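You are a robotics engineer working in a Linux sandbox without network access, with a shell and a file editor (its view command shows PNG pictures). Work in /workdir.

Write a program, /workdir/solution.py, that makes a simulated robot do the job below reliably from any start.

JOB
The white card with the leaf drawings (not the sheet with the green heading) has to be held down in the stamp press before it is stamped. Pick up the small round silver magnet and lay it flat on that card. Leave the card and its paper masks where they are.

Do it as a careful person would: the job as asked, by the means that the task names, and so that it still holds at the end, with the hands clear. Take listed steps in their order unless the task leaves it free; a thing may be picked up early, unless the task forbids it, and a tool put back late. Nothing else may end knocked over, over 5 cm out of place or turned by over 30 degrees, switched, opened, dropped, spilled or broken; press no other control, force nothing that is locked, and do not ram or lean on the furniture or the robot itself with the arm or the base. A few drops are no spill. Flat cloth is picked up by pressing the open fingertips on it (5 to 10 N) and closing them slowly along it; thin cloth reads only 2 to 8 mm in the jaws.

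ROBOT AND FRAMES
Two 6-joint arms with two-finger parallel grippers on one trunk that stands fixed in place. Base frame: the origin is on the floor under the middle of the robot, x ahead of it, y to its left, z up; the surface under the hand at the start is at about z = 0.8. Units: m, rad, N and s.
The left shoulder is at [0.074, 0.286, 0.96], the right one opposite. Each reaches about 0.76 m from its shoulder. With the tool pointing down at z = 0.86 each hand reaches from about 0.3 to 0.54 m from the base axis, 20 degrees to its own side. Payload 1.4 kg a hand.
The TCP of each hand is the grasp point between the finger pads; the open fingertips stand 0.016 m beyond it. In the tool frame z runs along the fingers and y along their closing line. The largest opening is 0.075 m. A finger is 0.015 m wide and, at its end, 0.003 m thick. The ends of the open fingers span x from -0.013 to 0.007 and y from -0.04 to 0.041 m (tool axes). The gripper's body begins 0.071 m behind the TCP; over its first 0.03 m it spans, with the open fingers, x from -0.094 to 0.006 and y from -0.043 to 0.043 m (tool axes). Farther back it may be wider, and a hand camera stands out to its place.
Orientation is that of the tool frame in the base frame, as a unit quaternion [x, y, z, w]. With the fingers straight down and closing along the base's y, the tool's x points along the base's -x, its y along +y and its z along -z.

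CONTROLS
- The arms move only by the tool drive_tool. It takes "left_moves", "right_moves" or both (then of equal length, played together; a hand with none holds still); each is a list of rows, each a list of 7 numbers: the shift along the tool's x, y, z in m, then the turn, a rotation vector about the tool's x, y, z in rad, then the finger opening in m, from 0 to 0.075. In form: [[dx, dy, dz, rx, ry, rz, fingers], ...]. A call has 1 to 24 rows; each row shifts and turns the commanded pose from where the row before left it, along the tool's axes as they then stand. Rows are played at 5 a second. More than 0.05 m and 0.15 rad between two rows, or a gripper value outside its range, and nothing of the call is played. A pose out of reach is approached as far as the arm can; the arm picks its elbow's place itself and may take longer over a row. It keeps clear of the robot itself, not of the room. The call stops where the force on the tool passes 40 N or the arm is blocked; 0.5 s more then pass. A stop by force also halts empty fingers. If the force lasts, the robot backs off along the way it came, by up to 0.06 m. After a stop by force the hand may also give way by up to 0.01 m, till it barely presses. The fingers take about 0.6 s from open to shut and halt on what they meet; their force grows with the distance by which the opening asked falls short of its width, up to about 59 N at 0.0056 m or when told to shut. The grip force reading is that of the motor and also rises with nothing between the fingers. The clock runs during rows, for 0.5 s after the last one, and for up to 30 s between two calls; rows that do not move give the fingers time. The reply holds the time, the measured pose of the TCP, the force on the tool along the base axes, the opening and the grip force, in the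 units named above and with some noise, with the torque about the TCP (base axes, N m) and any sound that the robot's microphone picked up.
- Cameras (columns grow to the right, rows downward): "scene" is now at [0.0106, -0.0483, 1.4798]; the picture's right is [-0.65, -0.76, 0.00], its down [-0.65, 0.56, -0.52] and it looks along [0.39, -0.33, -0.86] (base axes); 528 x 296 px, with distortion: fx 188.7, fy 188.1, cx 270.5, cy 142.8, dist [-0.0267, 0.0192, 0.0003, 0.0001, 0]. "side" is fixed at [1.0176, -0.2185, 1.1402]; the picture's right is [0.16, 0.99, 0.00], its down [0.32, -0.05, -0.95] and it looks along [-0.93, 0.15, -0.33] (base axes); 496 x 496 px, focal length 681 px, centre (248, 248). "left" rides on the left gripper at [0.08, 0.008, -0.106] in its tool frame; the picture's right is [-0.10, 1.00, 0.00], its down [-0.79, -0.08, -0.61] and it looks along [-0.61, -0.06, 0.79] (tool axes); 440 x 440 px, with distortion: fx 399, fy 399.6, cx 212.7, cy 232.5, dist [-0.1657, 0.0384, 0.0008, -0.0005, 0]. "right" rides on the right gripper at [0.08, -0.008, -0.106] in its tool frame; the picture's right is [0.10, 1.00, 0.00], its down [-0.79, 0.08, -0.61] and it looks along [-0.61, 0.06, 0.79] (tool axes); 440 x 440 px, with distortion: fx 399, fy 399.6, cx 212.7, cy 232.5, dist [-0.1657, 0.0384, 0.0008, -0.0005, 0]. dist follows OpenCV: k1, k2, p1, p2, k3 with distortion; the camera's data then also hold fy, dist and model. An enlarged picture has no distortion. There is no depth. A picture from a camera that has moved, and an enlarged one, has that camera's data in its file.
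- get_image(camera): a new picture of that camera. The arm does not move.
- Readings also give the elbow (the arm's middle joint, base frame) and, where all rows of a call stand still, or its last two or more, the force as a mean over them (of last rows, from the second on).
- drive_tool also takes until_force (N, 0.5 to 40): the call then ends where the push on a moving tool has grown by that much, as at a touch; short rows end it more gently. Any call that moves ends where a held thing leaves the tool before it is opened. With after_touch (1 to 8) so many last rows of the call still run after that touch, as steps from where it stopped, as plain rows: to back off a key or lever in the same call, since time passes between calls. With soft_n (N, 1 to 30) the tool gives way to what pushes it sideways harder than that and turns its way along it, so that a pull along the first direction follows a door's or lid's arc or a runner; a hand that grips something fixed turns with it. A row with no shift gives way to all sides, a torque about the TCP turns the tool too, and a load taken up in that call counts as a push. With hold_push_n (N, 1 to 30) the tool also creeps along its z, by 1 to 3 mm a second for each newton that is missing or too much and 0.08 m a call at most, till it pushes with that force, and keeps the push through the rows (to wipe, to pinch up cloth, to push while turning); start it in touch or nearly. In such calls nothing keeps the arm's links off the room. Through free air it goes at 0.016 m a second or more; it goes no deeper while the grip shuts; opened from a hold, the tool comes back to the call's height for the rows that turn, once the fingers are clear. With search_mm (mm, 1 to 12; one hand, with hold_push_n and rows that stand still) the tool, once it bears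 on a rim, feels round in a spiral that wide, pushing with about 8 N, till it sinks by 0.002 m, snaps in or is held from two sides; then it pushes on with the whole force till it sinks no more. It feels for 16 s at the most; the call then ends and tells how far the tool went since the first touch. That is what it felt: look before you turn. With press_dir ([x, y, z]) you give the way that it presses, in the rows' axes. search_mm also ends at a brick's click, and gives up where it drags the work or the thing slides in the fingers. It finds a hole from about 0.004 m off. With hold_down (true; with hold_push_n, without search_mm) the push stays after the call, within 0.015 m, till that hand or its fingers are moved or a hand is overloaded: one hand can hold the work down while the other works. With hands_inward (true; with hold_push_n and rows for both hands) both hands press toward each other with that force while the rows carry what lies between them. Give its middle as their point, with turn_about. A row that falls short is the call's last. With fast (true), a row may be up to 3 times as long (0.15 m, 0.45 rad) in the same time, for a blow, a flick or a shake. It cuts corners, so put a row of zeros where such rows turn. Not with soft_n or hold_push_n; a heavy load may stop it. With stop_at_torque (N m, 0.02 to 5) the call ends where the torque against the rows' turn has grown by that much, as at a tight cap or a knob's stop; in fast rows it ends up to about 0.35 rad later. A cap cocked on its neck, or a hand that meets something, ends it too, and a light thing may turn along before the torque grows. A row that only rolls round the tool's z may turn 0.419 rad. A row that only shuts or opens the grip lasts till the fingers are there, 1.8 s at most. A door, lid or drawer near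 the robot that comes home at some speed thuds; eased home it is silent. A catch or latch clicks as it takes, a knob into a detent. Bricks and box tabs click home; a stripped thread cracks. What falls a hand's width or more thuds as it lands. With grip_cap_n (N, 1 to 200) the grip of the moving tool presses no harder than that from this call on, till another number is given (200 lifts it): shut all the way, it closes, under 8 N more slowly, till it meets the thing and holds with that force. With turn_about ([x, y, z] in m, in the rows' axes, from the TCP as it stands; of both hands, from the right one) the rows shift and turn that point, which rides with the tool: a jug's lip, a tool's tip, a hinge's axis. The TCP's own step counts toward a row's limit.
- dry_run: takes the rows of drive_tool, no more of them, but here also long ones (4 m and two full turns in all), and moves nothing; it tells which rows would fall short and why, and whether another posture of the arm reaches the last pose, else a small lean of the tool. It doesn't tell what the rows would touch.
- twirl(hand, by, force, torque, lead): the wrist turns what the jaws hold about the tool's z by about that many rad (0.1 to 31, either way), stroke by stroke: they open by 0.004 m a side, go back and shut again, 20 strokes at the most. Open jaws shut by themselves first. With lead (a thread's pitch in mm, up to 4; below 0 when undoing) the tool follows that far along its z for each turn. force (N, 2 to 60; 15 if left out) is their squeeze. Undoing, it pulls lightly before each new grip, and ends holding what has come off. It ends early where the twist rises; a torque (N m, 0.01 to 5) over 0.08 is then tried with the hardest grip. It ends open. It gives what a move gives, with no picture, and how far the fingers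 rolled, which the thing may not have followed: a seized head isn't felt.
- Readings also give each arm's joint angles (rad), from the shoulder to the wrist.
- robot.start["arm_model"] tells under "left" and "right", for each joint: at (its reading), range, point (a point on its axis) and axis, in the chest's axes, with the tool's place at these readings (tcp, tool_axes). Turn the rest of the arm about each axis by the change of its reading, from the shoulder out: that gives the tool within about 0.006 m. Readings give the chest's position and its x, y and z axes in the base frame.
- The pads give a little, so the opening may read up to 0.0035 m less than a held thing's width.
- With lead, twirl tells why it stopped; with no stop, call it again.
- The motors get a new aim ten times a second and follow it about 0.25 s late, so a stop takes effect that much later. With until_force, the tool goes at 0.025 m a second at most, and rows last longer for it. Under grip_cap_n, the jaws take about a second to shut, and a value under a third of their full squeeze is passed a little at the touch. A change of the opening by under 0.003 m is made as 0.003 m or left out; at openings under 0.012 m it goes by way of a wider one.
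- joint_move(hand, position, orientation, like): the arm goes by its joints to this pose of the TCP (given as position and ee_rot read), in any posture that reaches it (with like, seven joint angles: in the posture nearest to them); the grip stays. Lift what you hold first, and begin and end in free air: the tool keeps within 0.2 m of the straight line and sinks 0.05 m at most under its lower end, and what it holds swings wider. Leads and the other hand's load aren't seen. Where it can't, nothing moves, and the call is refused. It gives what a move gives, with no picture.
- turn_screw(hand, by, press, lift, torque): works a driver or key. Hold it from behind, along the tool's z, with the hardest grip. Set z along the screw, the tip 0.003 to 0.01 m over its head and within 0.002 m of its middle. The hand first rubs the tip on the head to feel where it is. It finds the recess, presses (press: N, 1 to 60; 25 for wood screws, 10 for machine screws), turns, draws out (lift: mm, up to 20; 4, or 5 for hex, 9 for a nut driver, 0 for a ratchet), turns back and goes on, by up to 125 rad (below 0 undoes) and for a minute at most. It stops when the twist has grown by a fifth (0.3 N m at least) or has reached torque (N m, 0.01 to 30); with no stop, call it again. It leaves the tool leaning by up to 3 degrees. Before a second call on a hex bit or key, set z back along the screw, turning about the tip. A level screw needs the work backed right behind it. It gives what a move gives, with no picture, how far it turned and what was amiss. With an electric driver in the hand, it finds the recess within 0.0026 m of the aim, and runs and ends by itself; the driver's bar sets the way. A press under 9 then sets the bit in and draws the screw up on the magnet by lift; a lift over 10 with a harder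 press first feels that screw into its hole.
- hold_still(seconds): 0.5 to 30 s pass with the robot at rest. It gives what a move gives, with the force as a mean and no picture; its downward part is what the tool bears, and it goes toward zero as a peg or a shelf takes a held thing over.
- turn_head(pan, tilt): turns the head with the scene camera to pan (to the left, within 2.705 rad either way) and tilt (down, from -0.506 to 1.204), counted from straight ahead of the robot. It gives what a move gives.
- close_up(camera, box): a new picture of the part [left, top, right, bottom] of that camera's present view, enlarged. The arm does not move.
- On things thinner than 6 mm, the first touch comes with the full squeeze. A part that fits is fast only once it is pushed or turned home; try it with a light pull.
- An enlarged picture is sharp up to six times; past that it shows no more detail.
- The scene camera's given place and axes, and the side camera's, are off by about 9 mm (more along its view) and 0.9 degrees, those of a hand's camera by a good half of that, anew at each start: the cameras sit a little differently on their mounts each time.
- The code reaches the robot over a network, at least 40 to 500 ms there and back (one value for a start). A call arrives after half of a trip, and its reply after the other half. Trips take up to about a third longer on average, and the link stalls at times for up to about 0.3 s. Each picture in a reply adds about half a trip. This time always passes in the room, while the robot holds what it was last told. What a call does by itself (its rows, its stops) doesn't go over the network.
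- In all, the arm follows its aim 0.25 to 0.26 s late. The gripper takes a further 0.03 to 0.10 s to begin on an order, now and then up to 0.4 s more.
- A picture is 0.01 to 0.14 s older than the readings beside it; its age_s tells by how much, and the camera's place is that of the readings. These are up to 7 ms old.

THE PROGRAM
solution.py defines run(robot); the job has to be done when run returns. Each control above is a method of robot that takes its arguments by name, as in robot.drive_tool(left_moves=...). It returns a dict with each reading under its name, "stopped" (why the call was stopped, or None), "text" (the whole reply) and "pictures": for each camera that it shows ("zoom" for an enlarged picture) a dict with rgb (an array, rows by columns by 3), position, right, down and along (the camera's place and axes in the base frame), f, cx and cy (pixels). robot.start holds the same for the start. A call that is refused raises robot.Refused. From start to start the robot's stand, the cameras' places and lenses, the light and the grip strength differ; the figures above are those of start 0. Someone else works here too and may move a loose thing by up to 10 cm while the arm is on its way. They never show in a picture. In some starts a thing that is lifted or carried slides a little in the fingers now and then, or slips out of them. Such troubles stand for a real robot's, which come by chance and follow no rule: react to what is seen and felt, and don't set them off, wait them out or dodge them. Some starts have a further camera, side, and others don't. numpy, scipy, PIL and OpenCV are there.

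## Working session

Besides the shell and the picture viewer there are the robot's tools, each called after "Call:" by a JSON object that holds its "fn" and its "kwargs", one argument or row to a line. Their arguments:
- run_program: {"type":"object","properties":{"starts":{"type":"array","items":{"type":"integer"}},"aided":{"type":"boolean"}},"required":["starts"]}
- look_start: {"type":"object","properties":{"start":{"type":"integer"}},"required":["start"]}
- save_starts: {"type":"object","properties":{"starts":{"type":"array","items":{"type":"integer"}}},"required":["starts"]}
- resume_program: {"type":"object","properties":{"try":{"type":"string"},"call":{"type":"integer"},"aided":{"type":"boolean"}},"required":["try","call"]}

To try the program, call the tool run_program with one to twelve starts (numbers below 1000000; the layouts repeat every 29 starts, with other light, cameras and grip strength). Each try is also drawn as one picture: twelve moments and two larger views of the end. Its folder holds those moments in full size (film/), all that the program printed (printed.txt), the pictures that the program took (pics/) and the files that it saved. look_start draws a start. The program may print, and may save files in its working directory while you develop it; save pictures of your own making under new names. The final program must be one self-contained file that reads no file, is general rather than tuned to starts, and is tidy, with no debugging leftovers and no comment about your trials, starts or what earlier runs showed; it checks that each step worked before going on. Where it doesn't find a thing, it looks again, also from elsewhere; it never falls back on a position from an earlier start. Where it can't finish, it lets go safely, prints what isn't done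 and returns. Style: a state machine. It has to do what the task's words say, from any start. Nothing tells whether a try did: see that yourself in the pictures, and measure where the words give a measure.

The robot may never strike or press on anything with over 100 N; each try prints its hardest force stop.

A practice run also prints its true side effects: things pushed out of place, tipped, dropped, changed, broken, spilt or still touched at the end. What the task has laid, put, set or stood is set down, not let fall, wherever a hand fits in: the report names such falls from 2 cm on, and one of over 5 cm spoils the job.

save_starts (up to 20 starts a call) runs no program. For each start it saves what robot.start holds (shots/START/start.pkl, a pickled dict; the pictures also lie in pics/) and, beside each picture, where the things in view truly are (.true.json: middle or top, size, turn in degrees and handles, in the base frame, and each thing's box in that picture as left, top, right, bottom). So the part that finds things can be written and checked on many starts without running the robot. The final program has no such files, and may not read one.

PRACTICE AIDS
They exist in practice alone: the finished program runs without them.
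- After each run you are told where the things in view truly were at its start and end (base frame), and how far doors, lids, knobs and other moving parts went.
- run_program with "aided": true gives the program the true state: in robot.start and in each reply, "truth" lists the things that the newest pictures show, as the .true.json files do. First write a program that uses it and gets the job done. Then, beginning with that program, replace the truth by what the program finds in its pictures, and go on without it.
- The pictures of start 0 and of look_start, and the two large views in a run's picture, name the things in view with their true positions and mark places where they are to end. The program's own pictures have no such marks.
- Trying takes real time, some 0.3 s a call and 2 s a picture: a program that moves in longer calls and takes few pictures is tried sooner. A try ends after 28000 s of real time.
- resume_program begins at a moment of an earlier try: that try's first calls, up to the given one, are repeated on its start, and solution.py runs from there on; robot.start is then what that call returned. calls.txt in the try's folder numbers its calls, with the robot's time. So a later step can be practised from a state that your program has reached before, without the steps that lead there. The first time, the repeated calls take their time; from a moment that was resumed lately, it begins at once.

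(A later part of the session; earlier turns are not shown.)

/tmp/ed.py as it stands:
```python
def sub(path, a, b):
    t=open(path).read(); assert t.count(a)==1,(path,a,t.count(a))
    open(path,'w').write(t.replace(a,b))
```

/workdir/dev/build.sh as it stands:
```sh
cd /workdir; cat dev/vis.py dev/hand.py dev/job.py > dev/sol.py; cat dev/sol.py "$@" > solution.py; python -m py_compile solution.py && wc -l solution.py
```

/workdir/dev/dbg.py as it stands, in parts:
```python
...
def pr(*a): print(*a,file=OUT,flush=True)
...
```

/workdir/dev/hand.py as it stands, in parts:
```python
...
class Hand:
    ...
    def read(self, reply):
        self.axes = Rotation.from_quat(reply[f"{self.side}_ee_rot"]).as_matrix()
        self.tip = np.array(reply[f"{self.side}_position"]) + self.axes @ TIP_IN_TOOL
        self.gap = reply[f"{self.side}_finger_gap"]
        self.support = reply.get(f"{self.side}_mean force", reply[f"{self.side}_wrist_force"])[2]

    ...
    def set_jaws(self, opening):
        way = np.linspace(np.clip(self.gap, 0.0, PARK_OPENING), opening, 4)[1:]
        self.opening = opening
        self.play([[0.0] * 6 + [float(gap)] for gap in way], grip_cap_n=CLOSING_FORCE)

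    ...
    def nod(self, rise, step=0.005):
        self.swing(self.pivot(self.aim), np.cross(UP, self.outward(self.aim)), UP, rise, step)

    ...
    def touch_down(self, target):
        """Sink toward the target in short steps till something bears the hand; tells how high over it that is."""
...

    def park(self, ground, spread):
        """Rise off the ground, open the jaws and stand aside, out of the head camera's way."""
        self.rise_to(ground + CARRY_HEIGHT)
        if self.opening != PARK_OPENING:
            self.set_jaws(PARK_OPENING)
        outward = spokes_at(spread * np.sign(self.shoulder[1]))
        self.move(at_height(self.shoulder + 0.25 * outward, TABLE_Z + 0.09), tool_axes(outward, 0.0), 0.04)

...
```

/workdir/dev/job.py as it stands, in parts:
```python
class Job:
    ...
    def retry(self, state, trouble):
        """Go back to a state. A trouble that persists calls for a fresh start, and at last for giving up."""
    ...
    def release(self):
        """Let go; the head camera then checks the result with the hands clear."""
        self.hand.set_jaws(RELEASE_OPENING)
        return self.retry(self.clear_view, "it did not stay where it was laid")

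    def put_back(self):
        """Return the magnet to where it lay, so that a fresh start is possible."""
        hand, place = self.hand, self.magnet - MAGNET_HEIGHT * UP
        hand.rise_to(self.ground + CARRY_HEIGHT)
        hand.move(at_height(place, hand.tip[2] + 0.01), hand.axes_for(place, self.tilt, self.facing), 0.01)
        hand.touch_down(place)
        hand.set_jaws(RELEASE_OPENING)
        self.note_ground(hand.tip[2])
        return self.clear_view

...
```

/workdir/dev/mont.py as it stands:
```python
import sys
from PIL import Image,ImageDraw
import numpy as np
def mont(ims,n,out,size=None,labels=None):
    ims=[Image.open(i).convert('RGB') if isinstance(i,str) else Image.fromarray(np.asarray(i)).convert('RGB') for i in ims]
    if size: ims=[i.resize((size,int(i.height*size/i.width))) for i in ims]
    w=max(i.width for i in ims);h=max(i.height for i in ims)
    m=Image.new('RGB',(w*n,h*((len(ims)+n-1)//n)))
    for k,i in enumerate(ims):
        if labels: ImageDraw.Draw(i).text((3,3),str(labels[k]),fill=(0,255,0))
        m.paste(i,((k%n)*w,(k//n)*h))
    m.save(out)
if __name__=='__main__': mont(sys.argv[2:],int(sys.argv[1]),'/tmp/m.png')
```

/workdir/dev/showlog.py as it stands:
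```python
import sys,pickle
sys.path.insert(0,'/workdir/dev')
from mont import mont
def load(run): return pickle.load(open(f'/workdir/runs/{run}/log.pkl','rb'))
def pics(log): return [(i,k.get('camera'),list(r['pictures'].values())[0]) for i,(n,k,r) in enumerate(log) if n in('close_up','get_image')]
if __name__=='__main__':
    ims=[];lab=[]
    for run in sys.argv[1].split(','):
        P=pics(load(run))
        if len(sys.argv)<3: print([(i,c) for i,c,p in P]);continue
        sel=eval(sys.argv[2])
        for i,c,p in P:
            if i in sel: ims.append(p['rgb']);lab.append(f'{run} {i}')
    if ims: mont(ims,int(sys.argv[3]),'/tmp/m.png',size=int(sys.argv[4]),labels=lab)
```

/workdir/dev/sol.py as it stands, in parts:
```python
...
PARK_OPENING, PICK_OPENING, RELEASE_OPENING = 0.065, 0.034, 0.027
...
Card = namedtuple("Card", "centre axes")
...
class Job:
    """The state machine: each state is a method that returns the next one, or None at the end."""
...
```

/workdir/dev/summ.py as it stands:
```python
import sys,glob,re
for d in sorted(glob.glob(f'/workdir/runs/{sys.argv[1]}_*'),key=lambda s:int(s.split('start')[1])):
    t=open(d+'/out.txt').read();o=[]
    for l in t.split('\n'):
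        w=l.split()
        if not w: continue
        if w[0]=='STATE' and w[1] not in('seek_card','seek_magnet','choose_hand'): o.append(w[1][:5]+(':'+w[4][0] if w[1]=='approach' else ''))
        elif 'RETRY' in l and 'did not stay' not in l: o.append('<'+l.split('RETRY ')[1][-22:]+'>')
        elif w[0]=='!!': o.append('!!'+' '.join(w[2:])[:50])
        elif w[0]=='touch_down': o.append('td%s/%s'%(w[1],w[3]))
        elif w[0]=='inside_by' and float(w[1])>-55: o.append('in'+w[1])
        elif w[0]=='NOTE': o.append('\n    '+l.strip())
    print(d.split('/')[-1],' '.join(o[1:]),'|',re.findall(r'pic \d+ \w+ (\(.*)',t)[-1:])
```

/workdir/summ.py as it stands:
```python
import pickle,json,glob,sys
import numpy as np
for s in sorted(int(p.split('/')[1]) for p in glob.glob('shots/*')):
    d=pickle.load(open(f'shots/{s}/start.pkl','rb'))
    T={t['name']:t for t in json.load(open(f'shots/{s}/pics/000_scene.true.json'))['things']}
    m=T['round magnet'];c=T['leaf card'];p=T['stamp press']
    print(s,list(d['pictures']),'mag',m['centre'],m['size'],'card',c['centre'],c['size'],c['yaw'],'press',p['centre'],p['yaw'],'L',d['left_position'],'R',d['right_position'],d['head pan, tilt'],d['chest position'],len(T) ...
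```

Call:
{"fn": "run_program", "kwargs": {
  "starts": [48,52,37,50],
  "aided": true
}}

```text
start 48: the program ran to its end; ended at 94 s after 62 calls; force stops 0; side effects: none; picture: runs/024_start48/film.png
truly, at the start (base frame, m): round magnet middle [0.55, 0.05, 0.803], turned -90.0 degrees; leaf card middle [0.43, -0.065, 0.809], turned -90.0 degrees; clear press lid middle [0.43, -0.232, 0.811], turned to 180.6 degrees (shut 0.0, open 180.0); beech leaf mask middle [0.429, -0.094, 0.809], turned -90.0 degrees; round acorn mask middle [0.409, -0.071, 0.808], turned -90.0 degrees; slim acorn mask middle [0.399, -0.052, 0.808], turned -90.0 degrees; stamp press middle [0.43, -0.072, 0.808], turned -90.0 degrees; big acorn mask middle [0.376, -0.041, 0.808], turned -90.0 degrees; maple leaf mask middle [0.474, -0.086, 0.809], turned -90.0 degrees; birch leaf mask middle [0.443, -0.055, 0.809], turned -90.0 degrees; bent tweezers middle [0.577, -0.267, 0.81], turned 7.0 degrees; tweezers leg middle [0.573, -0.261, 0.807], turned to -0.0 degrees (shut 0.0, open 4.0); scrap dish middle [0.525, -0.415, 0.815], turned -90.0 degrees; woodgrain stamp middle [0.62, -0.318, 0.804], turned -87.0 degrees; small acorn mask middle [0.662, -0.083, 0.802], turned -115.0 degrees; rust card base middle [0.565, 0.325, 0.8], turned -93.0 degrees
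truly, at the end (base frame, m): round magnet middle [0.411, -0.032, 0.81], turned -105.0 degrees; leaf card middle [0.433, -0.065, 0.809], turned -91.0 degrees; clear press lid middle [0.43, -0.231, 0.811], turned to 180.6 degrees (shut 0.0, open 180.0); scrap dish middle [0.525, -0.415, 0.815], turned -90.0 degrees; rust card base middle [0.565, 0.325, 0.8], turned -93.0 degrees; bone folder middle [0.576, 0.412, 0.803], turned -2.0 degrees; scoring board middle [0.58, 0.505, 0.805], turned -90.0 degrees; bent tweezers middle [0.577, -0.267, 0.81], turned 7.0 degrees; white card offcut middle [0.525, 0.625, 0.8], turned -111.0 degrees; tweezers leg middle [0.573, -0.261, 0.807], turned to -0.0 degrees (shut 0.0, open 4.0); woodgrain stamp middle [0.62, -0.318, 0.804], turned -87.0 degrees; beech leaf mask middle [0.431, -0.094, 0.809], turned -91.0 degrees; brown card offcut middle [0.55, 0.665, 0.8], turned -76.0 degrees; round acorn mask middle [0.411, -0.07, 0.808], turned -91.0 degrees; stamp press middle [0.432, -0.072, 0.808], turned -91.0 degrees; maple leaf mask middle [0.476, -0.086, 0.809], turned -91.0 degrees
truly, parts that move: clear press lid turns from 0 (shut) to 180 (open) degrees: 180.6 at the start, 180.6 to 180.6 on the way, 180.6 at the end; tweezers leg turns from 0 (shut) to 4 (open) degrees: -0 at the start, -0 to -0 on the way, -0 at the end
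Done: the magnet lies flat on the leaf card.

start 52: the program ran to its end; ended at 102 s after 75 calls; force stops 0; side effects: none; picture: runs/024_start52/film.png
truly, at the start (base frame, m): round magnet middle [0.55, 0.05, 0.803], turned -90.0 degrees; leaf card middle [0.43, -0.065, 0.809], turned -90.0 degrees; big acorn mask middle [0.376, -0.041, 0.808], turned -90.0 degrees; slim acorn mask middle [0.399, -0.052, 0.808], turned -90.0 degrees; round acorn mask middle [0.409, -0.071, 0.808], turned -90.0 degrees; beech leaf mask middle [0.429, -0.094, 0.809], turned -90.0 degrees; stamp press middle [0.43, -0.072, 0.808], turned -90.0 degrees; birch leaf mask middle [0.443, -0.055, 0.809], turned -90.0 degrees; clear press lid middle [0.43, -0.232, 0.811], turned to 180.6 degrees (shut 0.0, open 180.0); maple leaf mask middle [0.474, -0.086, 0.809], turned -90.0 degrees; rust card base middle [0.565, 0.325, 0.8], turned -93.0 degrees; bone folder middle [0.576, 0.412, 0.803], turned -2.0 degrees
truly, at the end (base frame, m): round magnet middle [0.413, -0.03, 0.81], turned -106.0 degrees; leaf card middle [0.43, -0.065, 0.809], turned -90.0 degrees; clear press lid middle [0.43, -0.232, 0.811], turned to 180.6 degrees (shut 0.0, open 180.0); scrap dish middle [0.525, -0.415, 0.815], turned -90.0 degrees; rust card base middle [0.565, 0.325, 0.8], turned -93.0 degrees; bone folder middle [0.576, 0.412, 0.803], turned -2.0 degrees; scoring board middle [0.58, 0.505, 0.805], turned -90.0 degrees; white card offcut middle [0.525, 0.625, 0.8], turned -111.0 degrees; bent tweezers middle [0.577, -0.267, 0.81], turned 7.0 degrees; tweezers leg middle [0.573, -0.261, 0.807], turned to -0.0 degrees (shut 0.0, open 4.0); woodgrain stamp middle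 [0.62, -0.318, 0.804], turned -87.0 degrees; beech leaf mask middle [0.429, -0.094, 0.809], turned -90.0 degrees; brown card offcut middle [0.55, 0.665, 0.8], turned -76.0 degrees; round acorn mask middle [0.409, -0.071, 0.808], turned -90.0 degrees; stamp press middle [0.43, -0.072, 0.808], turned -90.0 degrees; maple leaf mask middle [0.474, -0.086, 0.809], turned -90.0 degrees
truly, parts that move: clear press lid turns from 0 (shut) to 180 (open) degrees: 180.6 at the start, 180.6 to 180.6 on the way, 180.6 at the end; tweezers leg turns from 0 (shut) to 4 (open) degrees: -0 at the start, -0 to -0 on the way, -0 at the end
Done: the magnet lies flat on the leaf card.

start 37: the program ran to its end; ended at 92 s after 63 calls; force stops 0; side effects: none; picture: runs/024_start37/film.png
truly, at the start (base frame, m): round magnet middle [0.55, 0.05, 0.803], turned -90.0 degrees; leaf card middle [0.43, -0.065, 0.809], turned -90.0 degrees; big acorn mask middle [0.376, -0.041, 0.808], turned -90.0 degrees; slim acorn mask middle [0.399, -0.052, 0.808], turned -90.0 degrees; round acorn mask middle [0.409, -0.071, 0.808], turned -90.0 degrees; beech leaf mask middle [0.429, -0.094, 0.809], turned -90.0 degrees; stamp press middle [0.43, -0.072, 0.808], turned -90.0 degrees; birch leaf mask middle [0.443, -0.055, 0.809], turned -90.0 degrees; maple leaf mask middle [0.474, -0.086, 0.809], turned -90.0 degrees; clear press lid middle [0.43, -0.232, 0.811], turned to 180.6 degrees (shut 0.0, open 180.0); rust card base middle [0.565, 0.325, 0.8], turned -93.0 degrees; bent tweezers middle [0.577, -0.267, 0.81], turned 7.0 degrees; bone folder middle [0.576, 0.412, 0.803], turned -2.0 degrees
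truly, at the end (base frame, m): round magnet middle [0.408, -0.028, 0.81], turned -106.0 degrees; leaf card middle [0.43, -0.065, 0.809], turned -90.0 degrees; scrap dish middle [0.525, -0.415, 0.815], turned -90.0 degrees; clear press lid middle [0.43, -0.232, 0.811], turned to 180.6 degrees (shut 0.0, open 180.0); rust card base middle [0.565, 0.325, 0.8], turned -93.0 degrees; bone folder middle [0.576, 0.412, 0.803], turned -2.0 degrees; scoring board middle [0.58, 0.505, 0.805], turned -90.0 degrees; white card offcut middle [0.525, 0.625, 0.8], turned -111.0 degrees; bent tweezers middle [0.577, -0.267, 0.81], turned 7.0 degrees; tweezers leg middle [0.573, -0.261, 0.807], turned to -0.0 degrees (shut 0.0, open 4.0); woodgrain stamp middle [0.62, -0.318, 0.804], turned -87.0 degrees; beech leaf mask middle [0.429, -0.094, 0.809], turned -90.0 degrees; brown card offcut middle [0.55, 0.665, 0.8], turned -76.0 degrees; round acorn mask middle [0.409, -0.071, 0.808], turned -90.0 degrees; stamp press middle [0.43, -0.072, 0.808], turned -90.0 degrees; maple leaf mask middle [0.474, -0.085, 0.809], turned -90.0 degrees
truly, parts that move: clear press lid turns from 0 (shut) to 180 (open) degrees: 180.6 at the start, 180.6 to 180.6 on the way, 180.6 at the end; tweezers leg turns from 0 (shut) to 4 (open) degrees: -0 at the start, -0 to -0 on the way, -0 at the end
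Done: the magnet lies flat on the leaf card.

start 50: the program ran to its end; ended at 122 s after 81 calls; force stops 0; side effects: none; picture: runs/024_start50/film.png
truly, at the start (base frame, m): round magnet middle [0.55, 0.05, 0.803], turned -90.0 degrees; leaf card middle [0.43, -0.065, 0.809], turned -90.0 degrees; round acorn mask middle [0.409, -0.071, 0.808], turned -90.0 degrees; big acorn mask middle [0.376, -0.041, 0.808], turned -90.0 degrees; slim acorn mask middle [0.399, -0.052, 0.808], turned -90.0 degrees; beech leaf mask middle [0.429, -0.094, 0.809], turned -90.0 degrees; clear press lid middle [0.43, -0.232, 0.811], turned to 180.6 degrees (shut 0.0, open 180.0); stamp press middle [0.43, -0.072, 0.808], turned -90.0 degrees; birch leaf mask middle [0.443, -0.055, 0.809], turned -90.0 degrees; maple leaf mask middle [0.474, -0.086, 0.809], turned -90.0 degrees; bent tweezers middle [0.577, -0.267, 0.81], turned 7.0 degrees; tweezers leg middle [0.573, -0.261, 0.807], turned to -0.0 degrees (shut 0.0, open 4.0); rust card base middle [0.565, 0.325, 0.8], turned -93.0 degrees; scrap dish middle [0.525, -0.415, 0.815], turned -90.0 degrees; woodgrain stamp middle [0.62, -0.318, 0.804], turned -87.0 degrees; bone folder middle [0.576, 0.412, 0.803], turned -2.0 degrees
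truly, at the end (base frame, m): round magnet middle [0.409, -0.034, 0.81], turned -107.0 degrees; leaf card middle [0.43, -0.066, 0.808], turned -90.0 degrees; clear press lid middle [0.43, -0.231, 0.811], turned to 180.6 degrees (shut 0.0, open 180.0); scrap dish middle [0.525, -0.415, 0.815], turned -90.0 degrees; rust card base middle [0.565, 0.325, 0.8], turned -93.0 degrees; bone folder middle [0.576, 0.412, 0.803], turned -2.0 degrees; scoring board middle [0.58, 0.505, 0.805], turned -90.0 degrees; bent tweezers middle [0.577, -0.267, 0.81], turned 7.0 degrees; white card offcut middle [0.525, 0.625, 0.8], turned -111.0 degrees; tweezers leg middle [0.573, -0.261, 0.807], turned to -0.0 degrees (shut 0.0, open 4.0); beech leaf mask middle [0.429, -0.095, 0.809], turned -90.0 degrees; woodgrain stamp middle [0.62, -0.318, 0.804], turned -87.0 degrees; round acorn mask middle [0.408, -0.072, 0.808], turned -90.0 degrees; brown card offcut middle [0.55, 0.665, 0.8], turned -76.0 degrees; stamp press middle [0.431, -0.072, 0.808], turned -90.0 degrees; maple leaf mask middle [0.474, -0.086, 0.809], turned -90.0 degrees
truly, parts that move: clear press lid turns from 0 (shut) to 180 (open) degrees: 180.6 at the start, 180.6 to 180.6 on the way, 180.6 at the end; tweezers leg turns from 0 (shut) to 4 (open) degrees: -0 at the start, -0 to -0 on the way, -0 at the end
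Done: the magnet lies flat on the leaf card.
```

```bash
cd /workdir && for s in 48 52 37 50; do echo == $s; grep NOTE runs/024_start$s/out.txt | cut -c1-150; done
```

```text
== 48
NOTE down [('leaf ', [0.433, -0.064, 0.809]), ('round', [0.41, -0.031, 0.81])] tip [415.0, -34.6, 811.8] f 4.15
NOTE eased [('leaf ', [0.433, -0.064, 0.809]), ('round', [0.411, -0.032, 0.81])] tip [415.7, -35.1, 812.9] f 0.58
NOTE open [('leaf ', [0.433, -0.065, 0.809]), ('round', [0.411, -0.032, 0.81])] tip [416.3, -35.2, 812.8] f 0.68
NOTE up [('leaf ', [0.433, -0.065, 0.809]), ('round', [0.411, -0.032, 0.81])] tip [418.4, -38.4, 828.9] f -2.67
== 52
NOTE down [('leaf ', [0.43, -0.065, 0.808]), ('round', [0.411, -0.029, 0.81])] tip [414.5, -26.5, 807.8] f 3.11
NOTE eased [('leaf ', [0.43, -0.065, 0.809]), ('round', [0.412, -0.03, 0.81])] tip [415.7, -27.6, 808.1] f 0.95
NOTE open [('leaf ', [0.43, -0.065, 0.809]), ('round', [0.413, -0.03, 0.81])] tip [415.9, -28.1, 807.7] f 0.8
NOTE up [('leaf ', [0.43, -0.065, 0.809]), ('round', [0.413, -0.03, 0.81])] tip [418.0, -29.8, 823.2] f -2.19
== 37
NOTE down [('leaf ', [0.43, -0.065, 0.808]), ('round', [0.408, -0.028, 0.81])] tip [410.7, -31.3, 810.7] f 3.4
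NOTE eased [('leaf ', [0.43, -0.065, 0.808]), ('round', [0.408, -0.028, 0.81])] tip [411.0, -31.2, 811.0] f -0.45
NOTE open [('leaf ', [0.43, -0.065, 0.809]), ('round', [0.408, -0.028, 0.81])] tip [411.2, -30.9, 811.5] f 0.05
NOTE up [('leaf ', [0.43, -0.065, 0.809]), ('round', [0.408, -0.028, 0.81])] tip [415.3, -34.9, 830.4] f -1.54
== 50
NOTE down [('leaf ', [0.43, -0.065, 0.808]), ('round', [0.411, -0.032, 0.81])] tip [408.8, -44.3, 816.0] f 3.74
NOTE eased [('leaf ', [0.43, -0.065, 0.808]), ('round', [0.411, -0.032, 0.81])] tip [409.1, -44.5, 817.0] f 1.48
NOTE open [('leaf ', [0.43, -0.066, 0.808]), ('round', [0.409, -0.034, 0.81])] tip [409.1, -44.9, 817.0] f 0.43
NOTE up [('leaf ', [0.43, -0.066, 0.808]), ('round', [0.409, -0.034, 0.81])] tip [412.8, -48.4, 834.8] f -1.21
```

```bash
cd /workdir && python dev/summ.py 024 | grep -v NOTE | cut -c1-220; sed -n '/STATE grasp/,/NOTE down/p' runs/024_start48/out.txt | cut -c1-120; sed -n '/STATE straddle/,/STATE grasp/p' runs/024_start50/out.txt | cut -c1-110
```

```text
024_start37 appro:l desce strad td-1.0/34.0 grasp carry set_d td-2.0/17.3 
024_start48 appro:l desce strad td-1.4/33.8 grasp carry set_d td-0.5/17.3 
024_start50 appro:l desce strad td-1.1/34.1 <ept missing the magnet> strad td-0.5/34.1 grasp carry set_d td-1.3/17.4 
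024_start52 appro:l desce strad td-0.9/34.0 <ept missing the magnet> strad td0.5/34.0 grasp carry set_d td-1.0/17.3 
STATE grasp call 29 left tip [553.0, 47.9, 804.2] aimz 787.5 gap 33.8 tilt 27
    set_jaws gap 17.6 tip [554.1, 46.9, 804.1]
    swing z 41.7 -> [556.6, 46.0, 819.1] lag -10.6 f -2.0
    swing z 10.1 -> [558.6, 45.2, 828.5] lag -11.2 f -2.2
STATE carry call 33 left tip [558.6, 45.2, 828.5] aimz 839.8 gap 17.3 tilt 27
    inside_by -63.3
STATE set_down call 36 left tip [413.8, -33.0, 832.9] aimz 829.2 gap 17.3 tilt 27
   pic 36 left ([0.41, -0.029, 0.83], 0)
    find_lean [-1.7   1.26  0.  ]
    look tip [413.8, -33.0, 832.9]
    find_spot [414.8, -33.6, 812.2]
    swing out 4.2 -> [417.2, -35.7, 828.9] lag 3.4 f 0.5
    swing out 1.2 -> [418.2, -36.5, 829.3] lag 3.5 f 0.6
    swing z -3.0 -> [418.8, -37.3, 827.7] lag 4.9 f 1.1
    swing z -3.0 -> [418.3, -37.0, 825.4] lag 5.6 f 0.8
    swing z -3.0 -> [418.0, -36.6, 823.8] lag 6.9 f 1.3
    swing z -3.0 -> [417.4, -36.1, 820.9] lag 7.0 f 1.2
    swing z -3.0 -> [416.2, -35.7, 816.7] lag 5.9 f 0.8
    swing z -3.0 -> [414.9, -34.8, 812.7] lag 4.8 f 1.0
    swing z -3.0 -> [414.7, -34.8, 812.2] lag 7.3 f 1.5
    swing z -3.0 -> [414.7, -35.0, 812.3] lag 10.4 f 1.9
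    swing z -3.0 -> [415.0, -34.6, 811.8] lag 12.9 f 4.2
    touch_down -0.5 gap 17.3
NOTE down [('leaf ', [0.433, -0.064, 0.809]), ('round', [0.41, -0.031, 0.81])] tip [415.0, -34.6, 811.8] f 4.15
STATE straddle call 13 left tip [551.2, 44.3, 826.4] aimz 822.2 gap 34.1 tilt 27
    swing out 5.5 -> [555.5, 41.5, 828.4] lag 4.5 f 0.8
    swing out 1.7 -> [555.5, 41.4, 828.1] lag 3.6 f -0.0
    swing out 1.6 -> [558.4, 39.8, 828.4] lag 3.4 f 0.2
    swing out -1.0 -> [558.1, 40.2, 827.1] lag 2.5 f -0.0
    swing z -3.0 -> [557.1, 41.0, 825.1] lag 3.4 f -0.5
    swing z -3.0 -> [557.0, 40.9, 824.9] lag 6.2 f 0.6
    swing z -3.0 -> [556.3, 41.1, 822.9] lag 7.2 f 0.2
    swing z -3.0 -> [555.2, 41.4, 818.3] lag 5.7 f -0.2
    swing z -3.0 -> [554.4, 41.7, 815.2] lag 5.5 f 0.7
    swing z -3.0 -> [554.2, 41.7, 812.9] lag 6.2 f 0.9
    swing z -3.0 -> [554.6, 41.2, 811.1] lag 7.4 f 0.6
    swing z -3.0 -> [554.3, 41.3, 809.9] lag 9.2 f 1.3
    swing z -3.0 -> [554.6, 41.4, 809.8] lag 12.1 f 4.2
    touch_down -1.1 gap 34.1
   pic 26 left ([0.55, 0.05, 0.803], 0)
    look tip [554.6, 41.4, 809.8]
    likeness 0.95 r 8.57 lean [-1. -2.] at [549.8, 43.2, 813.3]
    measure_magnet [552.3, 41.8, 811.3]
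    retry RETRY the fingertips kept missing the magnet
STATE straddle call 27 left tip [554.6, 41.4, 809.8] aimz 797.7 gap 34.1 tilt 27
    swing z 24.5 -> [554.3, 42.0, 811.7] lag -10.7 f -1.9
    swing z 10.5 -> [557.2, 39.8, 823.3] lag -9.6 f -1.7
    swing out -1.7 -> [556.2, 40.3, 825.6] lag -6.7 f -0.2
    swing z -3.0 -> [555.0, 41.4, 823.9] lag -5.4 f -0.1
    swing z -3.0 -> [554.6, 41.1, 823.7] lag -2.6 f -0.8
    swing z -3.0 -> [555.5, 41.1, 825.9] lag 2.6 f -0.1
    swing z -3.0 -> [555.9, 41.6, 825.8] lag 5.5 f -0.0
    swing z -3.0 -> [556.5, 41.3, 825.4] lag 8.1 f 1.4
    swing z -3.0 -> [555.0, 41.0, 820.9] lag 6.6 f 0.8
    swing z -3.0 -> [553.7, 41.5, 817.9] lag 6.6 f 0.1
    swing z -3.0 -> [554.1, 40.8, 816.8] lag 8.5 f 1.2
    swing z -3.0 -> [552.5, 42.1, 813.4] lag 8.2 f 1.0
    swing z -3.0 -> [551.7, 42.3, 809.8] lag 7.5 f 0.7
    swing z -3.0 -> [551.8, 42.1, 809.6] lag 10.3 f 2.7
    swing z -3.0 -> [551.9, 42.5, 809.4] lag 13.1 f 2.4
    swing z -3.0 -> [551.7, 41.9, 809.2] lag 15.9 f 2.7
    swing z -3.0 -> [552.3, 42.7, 809.3] lag 19.0 f 5.0
    touch_down -0.5 gap 34.1
   pic 44 left ([0.55, 0.05, 0.803], 0)
    look tip [552.3, 42.7, 809.3]
    likeness 0.95 r 8.69 lean [-1. -2.] at [550.7, 43.1, 812.2]
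    measure_magnet [551.9, 42.4, 811.2]
STATE grasp call 45 left tip [552.3, 42.7, 809.3] aimz 790.3 gap 34.1 tilt 27
```

```bash
cd /workdir && cat > dev/cardlog.py <<'EOF'
import sys;sys.path.insert(0,'/workdir/dev')
from showlog import load
for run in sys.argv[1:]:
    print(run,end=' ')
    for i,(n,k,r) in enumerate(load(run)):
        t=[t for t in r.get('truth',[]) if t['name']=='leaf card']
        if t and r.get('pictures'):
            c=(t[0]['centre'][0],t[0]['centre'][1])
            if i==0 or c!=last: print(i,n[:5],c,end='; ')
            last=c
    print()
EOF
timeout 300 python dev/cardlog.py 024_start48 023_start48 023_start52 023_start50 023_start46 023_start42; grep STATE runs/023_start4[268]/out.txt runs/023_start5[02]/out.txt | grep -E "release" | cut -c1-70
```

```text
024_start48 0 start (0.43, -0.065); 57 close (0.433, -0.065); 
023_start48 0 start (0.43, -0.065); 57 close (0.432, -0.067); 
023_start52 0 start (0.43, -0.065); 54 close (0.43, -0.062); 
023_start50 0 start (0.43, -0.065); 57 close (0.432, -0.066); 
023_start46 0 start (0.43, -0.065); 55 close (0.431, -0.067); 
023_start42 0 start (0.43, -0.065); 57 close (0.431, -0.067); 
runs/023_start42/out.txt:STATE release call 50 left tip [405.1, -39.3,
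runs/023_start46/out.txt:STATE release call 48 left tip [410.6, -35.9,
runs/023_start48/out.txt:STATE release call 49 left tip [414.1, -34.0,
runs/023_start50/out.txt:STATE release call 50 left tip [405.4, -43.1,
runs/023_start52/out.txt:STATE release call 47 left tip [414.6, -25.0,
```

```bash
cd /workdir && python - <<'EOF'
import sys
sys.path.insert(0,'/tmp')
from ed import sub
sub('dev/hand.py','''    def park(self, ground, spread):''','''    def let_go(self):
        """Stop pressing, so that the fingertips drag nothing along, and open the jaws a little."""
        self.nod(self.tip[2] - self.aim[2] - 0.003)
        self.set_jaws(RELEASE_OPENING)

    def park(self, ground, spread):''')
sub('dev/job.py','''        self.hand.set_jaws(RELEASE_OPENING)
        return self.retry(self.clear_view, "it did not''','''        self.hand.let_go()
        return self.retry(self.clear_view, "it did not''')
sub('dev/job.py','''        hand.touch_down(place)
        hand.set_jaws(RELEASE_OPENING)
''','''        hand.touch_down(place)
        hand.let_go()
''')
EOF
bash dev/build.sh; python - <<'EOF'
import glob,re
for f in sorted(glob.glob('/workdir/runs/0*/out.txt')):
    t=open(f).read().split('STATE grasp')[0]
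    ps=[]
    for m in re.findall(r'pic \d+ \w+ \((\[.*?\])',t):
        p=eval(m)[:2]
        if not ps or max(abs(p[0]-ps[-1][0]),abs(p[1]-ps[-1][1]))>.004: ps.append(p)
    if len(ps)>1: print(f,ps)
EOF
grep -il "moved" runs/*/printed.txt | head; cat runs/024_start48/printed.txt; for n in 10 11; do echo; echo exp$n; cat dev/exp$n.py; done
```

```text
753 solution.py
/workdir/runs/014_start22/out.txt [[0.55, 0.05], [0.546, 0.07], [0.549, 0.066], [0.543, 0.07], [0.547, 0.066], [0.551, 0.065], [0.542, 0.07], [0.546, 0.066]]
/workdir/runs/014_start24/out.txt [[0.55, 0.05], [0.555, 0.049], [0.545, 0.063], [0.547, 0.057], [0.549, 0.053], [0.548, 0.058], [0.541, 0.059], [0.546, 0.056]]
/workdir/runs/014_start29/out.txt [[0.55, -0.05], [0.544, -0.061], [0.549, -0.061], [0.553, -0.063], [0.544, -0.065], [0.55, -0.066], [0.576, -0.061], [0.578, -0.065], [0.541, -0.068], [0.55, -0.065]]
/workdir/runs/014_start31/out.txt [[0.55, 0.05], [0.547, 0.062], [0.551, 0.06], [0.542, 0.062], [0.546, 0.061], [0.542, 0.055], [0.537, 0.058], [0.548, 0.052], [0.542, 0.054]]
Done: the magnet lies flat on the leaf card.

exp10
CALL_LIMIT=1100
PLANS={0:[(-10,82),(-10,84),(-10,88),(20,112),(52,112)],1:[(-10,86),(-10,92),(-10,100),(-10,112),(56,112),(80,112)],2:[(-10,90),(-10,97),(20,112),(54,112),(90,112),(-10,86)]}
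_carry=Job.carry;_left=None
def carry(job):
    global _left
    robot,hand=job.robot,job.hand
    def T(n):
        for e in robot.log[::-1]:
            t=[t for t in e[2]['truth'] if t['name']==n]
            if t: return np.array(t[0]['centre']),t[0]['tilt']
    if _left is None: _left=list(PLANS[{-.065:0,-.165:1,-.015:2}[round(T('leaf card')[0][1],3)]])
    if not _left: job.final=True;return _carry(job)
    off=_left.pop(0);want=T('leaf card')[0]+at_height(off,0)/1000
    for k in range(2):
        p=hand.aim+at_height(want-T('round magnet')[0],0)
        hand.move(p,hand.axes_for(p,job.tilt),.01)
    hand.set_jaws(.04);m,tl=T('round magnet')
    pr('NOTE dropped',off,mm(m-T('leaf card')[0]),tl,'card',mm(T('leaf card')[0])[:2])
    job.troubles.clear()
    for h in job.hands: h.setbacks=0
    return job.clear_view
Job.carry=carry
_seek=Job.seek_magnet
def seek(job):
    global find_magnet
    keep=find_magnet;got=[]
    def fm(*a):
        got.append(keep(*a));return got[-1]
    find_magnet=fm
    try: r=_seek(job)
    finally: find_magnet=keep
    if r is None and not getattr(job,'final',0):
        pr('NOTE would be done');job.magnet,job.matched,job.on_press=got[-1],False,True;return job.choose_hand
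    return r
Job.seek_magnet=seek

exp11
# repeated cycles on the mat before the real delivery
CALL_LIMIT=900
_carry=Job.carry;_left=[(0.02,0.03),(-0.01,0.05),(0.04,-0.02),(0.0,0.01)];_home=None
def carry(job):
    global _home
    hand=job.hand
    if _home is None: _home=job.magnet
    if not _left: return _carry(job)
    p=at_height(_home+at_height(_left.pop(0),0),hand.aim[2])
    for q in (p+[-.03,.05,0],p): hand.move(q,hand.axes_for(q,job.tilt),.01)
    p=at_height(p,job.ground)
    hand.move(p+.012*UP,hand.axes_for(p,job.tilt),.005);hand.touch_down(p);hand.set_jaws(RELEASE_OPENING)
    pr('NOTE cycle');job.troubles.clear()
    return job.clear_view
Job.carry=carry
```

```bash
cd /workdir && python - <<'EOF'
import sys;sys.path.insert(0,'dev')
from showlog import load
keys={s:round(load(f'023_start{s}')[0][2]['left_position'][0],2) for s in (42,43,44,45,46,47)}
keys={s:load(f'023_start{s}')[0][2]['pictures']['scene']['f'] for s in (42,43,44,45,46,47)}
print(keys)
plans=[('m',0,-.042),('m',.03,.03),('m',-.07,.07),('c',0,.09),('c',0,-.09),('c',-.08,.03)]
open('dev/exp14.py','w').write('''# things moved behind the program's back
PLANS=%r
_choose=Job.choose_hand;_carry=Job.carry;_used=[]
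def plan(job): return PLANS[job.robot.start['pictures']['scene']['f']]
def choose(job):
    k,x,y=plan(job)
    if k=='m' and not _used: _used.append(1);pr('NOTE magnet',x,y);job.magnet=job.magnet+[x,y,0]
    return _choose(job)
def carry(job):
    k,x,y=plan(job)
    if k=='c' and not _used:
        _used.append(1);pr('NOTE card',x,y);job.spot=job.spot+[x,y,0];job.card=Card(job.card.centre+[x,y,0],job.card.axes)
    return _carry(job)
Job.choose_hand=choose;Job.carry=carry
'''%dict(zip(keys.values(),plans)))
EOF
bash dev/build.sh dev/dbg.py dev/exp14.py
```

```text
{42: 218.0, 43: 239.6, 44: 217.6, 45: 198.9, 46: 206.8, 47: 254.6}
833 solution.py
```

Call:
{"fn": "run_program", "kwargs": {
  "starts": [42,43,44,45,46,47],
  "aided": true
}}

```text
start 42: the program ran to its end; ended at 110 s after 68 calls; force stops 0; side effects: none; picture: runs/025_start42/film.png
truly, at the start (base frame, m): round magnet middle [0.55, 0.05, 0.803], turned -90.0 degrees; leaf card middle [0.43, -0.065, 0.809], turned -90.0 degrees; big acorn mask middle [0.376, -0.041, 0.808], turned -90.0 degrees; round acorn mask middle [0.409, -0.071, 0.808], turned -90.0 degrees; slim acorn mask middle [0.399, -0.052, 0.808], turned -90.0 degrees; beech leaf mask middle [0.429, -0.094, 0.809], turned -90.0 degrees; stamp press middle [0.43, -0.072, 0.808], turned -90.0 degrees; clear press lid middle [0.43, -0.232, 0.811], turned to 180.6 degrees (shut 0.0, open 180.0); birch leaf mask middle [0.443, -0.055, 0.809], turned -90.0 degrees; maple leaf mask middle [0.474, -0.086, 0.809], turned -90.0 degrees; rust card base middle [0.565, 0.325, 0.8], turned -93.0 degrees; scrap dish middle [0.525, -0.415, 0.815], turned -90.0 degrees; bone folder middle [0.576, 0.412, 0.803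], turned -2.0 degrees
truly, at the end (base frame, m): round magnet middle [0.411, -0.029, 0.81], turned -107.0 degrees; leaf card middle [0.43, -0.065, 0.809], turned -90.0 degrees; clear press lid middle [0.43, -0.232, 0.811], turned to 180.6 degrees (shut 0.0, open 180.0); scrap dish middle [0.525, -0.415, 0.815], turned -90.0 degrees; rust card base middle [0.565, 0.325, 0.8], turned -93.0 degrees; bone folder middle [0.576, 0.412, 0.803], turned -2.0 degrees; scoring board middle [0.58, 0.505, 0.805], turned -90.0 degrees; bent tweezers middle [0.577, -0.267, 0.81], turned 7.0 degrees; white card offcut middle [0.525, 0.625, 0.8], turned -111.0 degrees; tweezers leg middle [0.573, -0.261, 0.807], turned to -0.0 degrees (shut 0.0, open 4.0); woodgrain stamp middle [0.62, -0.318, 0.804], turned -87.0 degrees; beech leaf mask middle [0.429, -0.094, 0.809], turned -90.0 degrees; brown card offcut middle [0.55, 0.665, 0.8], turned -76.0 degrees; round acorn mask middle [0.408, -0.071, 0.808], turned -90.0 degrees; stamp press middle [0.43, -0.073, 0.808], turned -90.0 degrees; maple leaf mask middle [0.474, -0.086, 0.809], turned -90.0 degrees
truly, parts that move: clear press lid turns from 0 (shut) to 180 (open) degrees: 180.6 at the start, 180.6 to 180.6 on the way, 180.6 at the end; tweezers leg turns from 0 (shut) to 4 (open) degrees: -0 at the start, -0 to -0 on the way, -0 at the end
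Done: the magnet lies flat on the leaf card.

start 43: the program ran to its end; ended at 108 s after 70 calls; force stops 0; side effects: none; picture: runs/025_start43/film.png
truly, at the start (base frame, m): round magnet middle [0.55, 0.05, 0.803], turned -90.0 degrees; leaf card middle [0.43, -0.065, 0.809], turned -90.0 degrees; big acorn mask middle [0.376, -0.041, 0.808], turned -90.0 degrees; round acorn mask middle [0.409, -0.071, 0.808], turned -90.0 degrees; slim acorn mask middle [0.399, -0.052, 0.808], turned -90.0 degrees; beech leaf mask middle [0.429, -0.094, 0.809], turned -90.0 degrees; stamp press middle [0.43, -0.072, 0.808], turned -90.0 degrees; birch leaf mask middle [0.443, -0.055, 0.809], turned -90.0 degrees; clear press lid middle [0.43, -0.232, 0.811], turned to 180.6 degrees (shut 0.0, open 180.0); maple leaf mask middle [0.474, -0.086, 0.809], turned -90.0 degrees; rust card base middle [0.565, 0.325, 0.8], turned -93.0 degrees; scrap dish middle [0.525, -0.415, 0.815], turned -90.0 degrees; woodgrain stamp middle [0.62, -0.318, 0.804], turned -87.0 degrees; bone folder middle [0.576, 0.412, 0.803], turned -2.0 degrees; black craft mat middle [0.713, -0.063, 0.801], turned -90.0 degrees
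truly, at the end (base frame, m): round magnet middle [0.405, -0.03, 0.81], turned -108.0 degrees; leaf card middle [0.43, -0.064, 0.809], turned -90.0 degrees; clear press lid middle [0.429, -0.23, 0.811], turned to 180.6 degrees (shut 0.0, open 180.0); scrap dish middle [0.525, -0.415, 0.815], turned -90.0 degrees; rust card base middle [0.565, 0.325, 0.8], turned -93.0 degrees; bone folder middle [0.576, 0.412, 0.803], turned -2.0 degrees; scoring board middle [0.58, 0.505, 0.805], turned -90.0 degrees; bent tweezers middle [0.577, -0.268, 0.81], turned 7.0 degrees; white card offcut middle [0.525, 0.625, 0.8], turned -111.0 degrees; tweezers leg middle [0.573, -0.261, 0.808], turned to -0.0 degrees (shut 0.0, open 4.0); woodgrain stamp middle [0.62, -0.318, 0.804], turned -87.0 degrees; beech leaf mask middle [0.429, -0.093, 0.809], turned -90.0 degrees; brown card offcut middle [0.55, 0.665, 0.8], turned -76.0 degrees; round acorn mask middle [0.408, -0.07, 0.808], turned -90.0 degrees; maple leaf mask middle [0.474, -0.085, 0.809], turned -90.0 degrees; stamp press middle [0.43, -0.071, 0.808], turned -90.0 degrees
truly, parts that move: clear press lid turns from 0 (shut) to 180 (open) degrees: 180.6 at the start, 180.6 to 180.6 on the way, 180.6 at the end; tweezers leg turns from 0 (shut) to 4 (open) degrees: -0 at the start, -0 to -0 on the way, -0 at the end
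Done: the magnet lies flat on the leaf card.

start 44: the program ran to its end; ended at 98 s after 69 calls; force stops 0; side effects: none; picture: runs/025_start44/film.png
truly, at the start (base frame, m): round magnet middle [0.55, 0.05, 0.803], turned -90.0 degrees; leaf card middle [0.43, -0.065, 0.809], turned -90.0 degrees; big acorn mask middle [0.376, -0.041, 0.808], turned -90.0 degrees; round acorn mask middle [0.409, -0.071, 0.808], turned -90.0 degrees; slim acorn mask middle [0.399, -0.052, 0.808], turned -90.0 degrees; beech leaf mask middle [0.429, -0.094, 0.809], turned -90.0 degrees; clear press lid middle [0.43, -0.232, 0.811], turned to 180.6 degrees (shut 0.0, open 180.0); stamp press middle [0.43, -0.072, 0.808], turned -90.0 degrees; birch leaf mask middle [0.443, -0.055, 0.809], turned -90.0 degrees; maple leaf mask middle [0.474, -0.086, 0.809], turned -90.0 degrees; rust card base middle [0.565, 0.325, 0.8], turned -93.0 degrees; scrap dish middle [0.525, -0.415, 0.815], turned -90.0 degrees; bone folder middle [0.576, 0.412, 0.803], turned -2.0 degrees
truly, at the end (base frame, m): round magnet middle [0.409, -0.029, 0.81], turned -107.0 degrees; leaf card middle [0.43, -0.066, 0.809], turned -90.0 degrees; clear press lid middle [0.43, -0.233, 0.811], turned to 180.6 degrees (shut 0.0, open 180.0); scrap dish middle [0.525, -0.415, 0.815], turned -90.0 degrees; rust card base middle [0.565, 0.325, 0.8], turned -93.0 degrees; bone folder middle [0.576, 0.412, 0.803], turned -2.0 degrees; scoring board middle [0.58, 0.505, 0.805], turned -90.0 degrees; white card offcut middle [0.525, 0.625, 0.8], turned -111.0 degrees; bent tweezers middle [0.577, -0.267, 0.81], turned 7.0 degrees; tweezers leg middle [0.573, -0.261, 0.807], turned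 to -0.0 degrees (shut 0.0, open 4.0); woodgrain stamp middle [0.62, -0.318, 0.804], turned -87.0 degrees; beech leaf mask middle [0.429, -0.096, 0.809], turned -90.0 degrees; brown card offcut middle [0.55, 0.665, 0.8], turned -76.0 degrees; round acorn mask middle [0.409, -0.073, 0.808], turned -90.0 degrees; stamp press middle [0.43, -0.074, 0.808], turned -90.0 degrees; maple leaf mask middle [0.474, -0.087, 0.809], turned -90.0 degrees
truly, parts that move: clear press lid turns from 0 (shut) to 180 (open) degrees: 180.6 at the start, 180.6 to 180.6 on the way, 180.6 at the end; tweezers leg turns from 0 (shut) to 4 (open) degrees: -0 at the start, -0 to -0 on the way, -0 at the end
Done: the magnet lies flat on the leaf card.

start 45: the program ran to its end; ended at 222 s after 154 calls; force stops 0; side effects: none; picture: runs/025_start45/film.png
truly, at the start (base frame, m): round magnet middle [0.55, 0.05, 0.803], turned -90.0 degrees; leaf card middle [0.43, -0.065, 0.809], turned -90.0 degrees; big acorn mask middle [0.376, -0.041, 0.808], turned -90.0 degrees; round acorn mask middle [0.409, -0.071, 0.808], turned -90.0 degrees; slim acorn mask middle [0.399, -0.052, 0.808], turned -90.0 degrees; beech leaf mask middle [0.429, -0.094, 0.809], turned -90.0 degrees; stamp press middle [0.43, -0.072, 0.808], turned -90.0 degrees; clear press lid middle [0.43, -0.232, 0.811], turned to 180.6 degrees (shut 0.0, open 180.0); birch leaf mask middle [0.443, -0.055, 0.809], turned -90.0 degrees; maple leaf mask middle [0.474, -0.086, 0.809], turned -90.0 degrees; rust card base middle [0.565, 0.325, 0.8], turned -93.0 degrees; scrap dish middle [0.525, -0.415, 0.815], turned -90.0 degrees; bone folder middle [0.576, 0.412, 0.803], turned -2.0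 degrees
truly, at the end (base frame, m): round magnet middle [0.425, -0.025, 0.81], turned -112.0 degrees; leaf card middle [0.434, -0.063, 0.809], turned -91.0 degrees; clear press lid middle [0.431, -0.23, 0.811], turned to 180.6 degrees (shut 0.0, open 180.0); scrap dish middle [0.525, -0.415, 0.815], turned -90.0 degrees; rust card base middle [0.565, 0.325, 0.8], turned -93.0 degrees; bone folder middle [0.576, 0.412, 0.803], turned -2.0 degrees; scoring board middle [0.58, 0.505, 0.805], turned -90.0 degrees; white card offcut middle [0.525, 0.625, 0.8], turned -111.0 degrees; bent tweezers middle [0.577, -0.268, 0.81], turned 7.0 degrees; tweezers leg middle [0.573, -0.261, 0.807], turned to -0.0 degrees (shut 0.0, open 4.0); woodgrain stamp middle [0.62, -0.318, 0.804], turned -87.0 degrees; beech leaf mask middle [0.432, -0.092, 0.809], turned -91.0 degrees; brown card offcut middle [0.55, 0.665, 0.8], turned -76.0 degrees; round acorn mask middle [0.412, -0.068, 0.808], turned -91.0 degrees; stamp press middle [0.432, -0.071, 0.808], turned -91.0 degrees; maple leaf mask middle [0.477, -0.084, 0.809], turned -91.0 degrees
truly, parts that move: clear press lid turns from 0 (shut) to 180 (open) degrees: 180.6 at the start, 180.6 to 180.6 on the way, 180.6 at the end; tweezers leg turns from 0 (shut) to 4 (open) degrees: -0 at the start, -0 to -0 on the way, -0 at the end
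Done: the magnet lies flat on the leaf card.

start 46: the program ran to its end; ended at 339 s after 179 calls; force stops 0; side effects: none; picture: runs/025_start46/film.png
truly, at the start (base frame, m): round magnet middle [0.55, 0.05, 0.803], turned -90.0 degrees; leaf card middle [0.43, -0.065, 0.809], turned -90.0 degrees; big acorn mask middle [0.376, -0.041, 0.808], turned -90.0 degrees; slim acorn mask middle [0.399, -0.052, 0.808], turned -90.0 degrees; round acorn mask middle [0.409, -0.071, 0.808], turned -90.0 degrees; beech leaf mask middle [0.429, -0.094, 0.809], turned -90.0 degrees; stamp press middle [0.43, -0.072, 0.808], turned -90.0 degrees; birch leaf mask middle [0.443, -0.055, 0.809], turned -90.0 degrees; maple leaf mask middle [0.474, -0.086, 0.809], turned -90.0 degrees; clear press lid middle [0.43, -0.232, 0.811], turned to 180.6 degrees (shut 0.0, open 180.0); rust card base middle [0.565, 0.325, 0.8], turned -93.0 degrees; bone folder middle [0.576, 0.412, 0.803], turned -2.0 degrees
truly, at the end (base frame, m): round magnet middle [0.407, -0.03, 0.81], turned -96.0 degrees; leaf card middle [0.431, -0.066, 0.809], turned -91.0 degrees; clear press lid middle [0.429, -0.232, 0.811], turned to 180.6 degrees (shut 0.0, open 180.0); scrap dish middle [0.525, -0.415, 0.815], turned -90.0 degrees; bent tweezers middle [0.577, -0.267, 0.81], turned 7.0 degrees; bone folder middle [0.576, 0.412, 0.803], turned -2.0 degrees; rust card base middle [0.565, 0.325, 0.8], turned -93.0 degrees; tweezers leg middle [0.573, -0.261, 0.808], turned to -0.0 degrees (shut 0.0, open 4.0); white card offcut middle [0.525, 0.625, 0.8], turned -111.0 degrees; scoring board middle [0.58, 0.505, 0.805], turned -90.0 degrees; beech leaf mask middle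 [0.429, -0.095, 0.809], turned -91.0 degrees; woodgrain stamp middle [0.62, -0.318, 0.804], turned -87.0 degrees; round acorn mask middle [0.409, -0.072, 0.808], turned -91.0 degrees; brown card offcut middle [0.55, 0.665, 0.8], turned -76.0 degrees; maple leaf mask middle [0.474, -0.087, 0.809], turned -91.0 degrees; stamp press middle [0.431, -0.073, 0.808], turned -91.0 degrees
truly, parts that move: clear press lid turns from 0 (shut) to 180 (open) degrees: 180.6 at the start, 180.6 to 181.2 on the way, 180.6 at the end; tweezers leg turns from 0 (shut) to 4 (open) degrees: -0 at the start, -0 to -0 on the way, -0 at the end
Done: the magnet lies flat on the leaf card.

start 47: the program ran to its end; ended at 228 s after 134 calls; force stops 0; side effects: none; picture: runs/025_start47/film.png
truly, at the start (base frame, m): round magnet middle [0.55, 0.05, 0.803], turned -90.0 degrees; leaf card middle [0.43, -0.065, 0.809], turned -90.0 degrees; clear press lid middle [0.43, -0.232, 0.811], turned to 180.6 degrees (shut 0.0, open 180.0); beech leaf mask middle [0.429, -0.094, 0.809], turned -90.0 degrees; round acorn mask middle [0.409, -0.071, 0.808], turned -90.0 degrees; slim acorn mask middle [0.399, -0.052, 0.808], turned -90.0 degrees; big acorn mask middle [0.376, -0.041, 0.808], turned -90.0 degrees; stamp press middle [0.43, -0.072, 0.808], turned -90.0 degrees; maple leaf mask middle [0.474, -0.086, 0.809], turned -90.0 degrees; birch leaf mask middle [0.443, -0.055, 0.809], turned -90.0 degrees; bent tweezers middle [0.577, -0.267, 0.81], turned 7.0 degrees; tweezers leg middle [0.573, -0.261, 0.807], turned to -0.0 degrees (shut 0.0, open 4.0); scrap dish middle [0.525, -0.415, 0.815], turned -90.0 degrees; woodgrain stamp middle [0.62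, -0.318, 0.804], turned -87.0 degrees; rust card base middle [0.565, 0.325, 0.8], turned -93.0 degrees; small acorn mask middle [0.662, -0.083, 0.802], turned -115.0 degrees
truly, at the end (base frame, m): round magnet middle [0.418, -0.037, 0.81], turned -55.0 degrees; leaf card middle [0.43, -0.065, 0.809], turned -90.0 degrees; scrap dish middle [0.525, -0.415, 0.815], turned -90.0 degrees; clear press lid middle [0.43, -0.232, 0.811], turned to 180.6 degrees (shut 0.0, open 180.0); rust card base middle [0.565, 0.325, 0.8], turned -93.0 degrees; bone folder middle [0.576, 0.412, 0.803], turned -2.0 degrees; scoring board middle [0.58, 0.505, 0.805], turned -90.0 degrees; bent tweezers middle [0.577, -0.267, 0.81], turned 7.0 degrees; white card offcut middle [0.525, 0.625, 0.8], turned -111.0 degrees; tweezers leg middle [0.573, -0.261, 0.807], turned to -0.0 degrees (shut 0.0, open 4.0); woodgrain stamp middle [0.62, -0.318, 0.804], turned -87.0 degrees; beech leaf mask middle [0.429, -0.094, 0.809], turned -90.0 degrees; brown card offcut middle [0.55, 0.665, 0.8], turned -76.0 degrees; round acorn mask middle [0.408, -0.071, 0.808], turned -90.0 degrees; stamp press middle [0.43, -0.072, 0.808], turned -90.0 degrees; maple leaf mask middle [0.474, -0.085, 0.809], turned -90.0 degrees
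truly, parts that move: clear press lid turns from 0 (shut) to 180 (open) degrees: 180.6 at the start, 180.6 to 180.6 on the way, 180.6 at the end; tweezers leg turns from 0 (shut) to 4 (open) degrees: -0 at the start, -0 to -0 on the way, -0 at the end
Done: the magnet lies flat on the leaf card.
```

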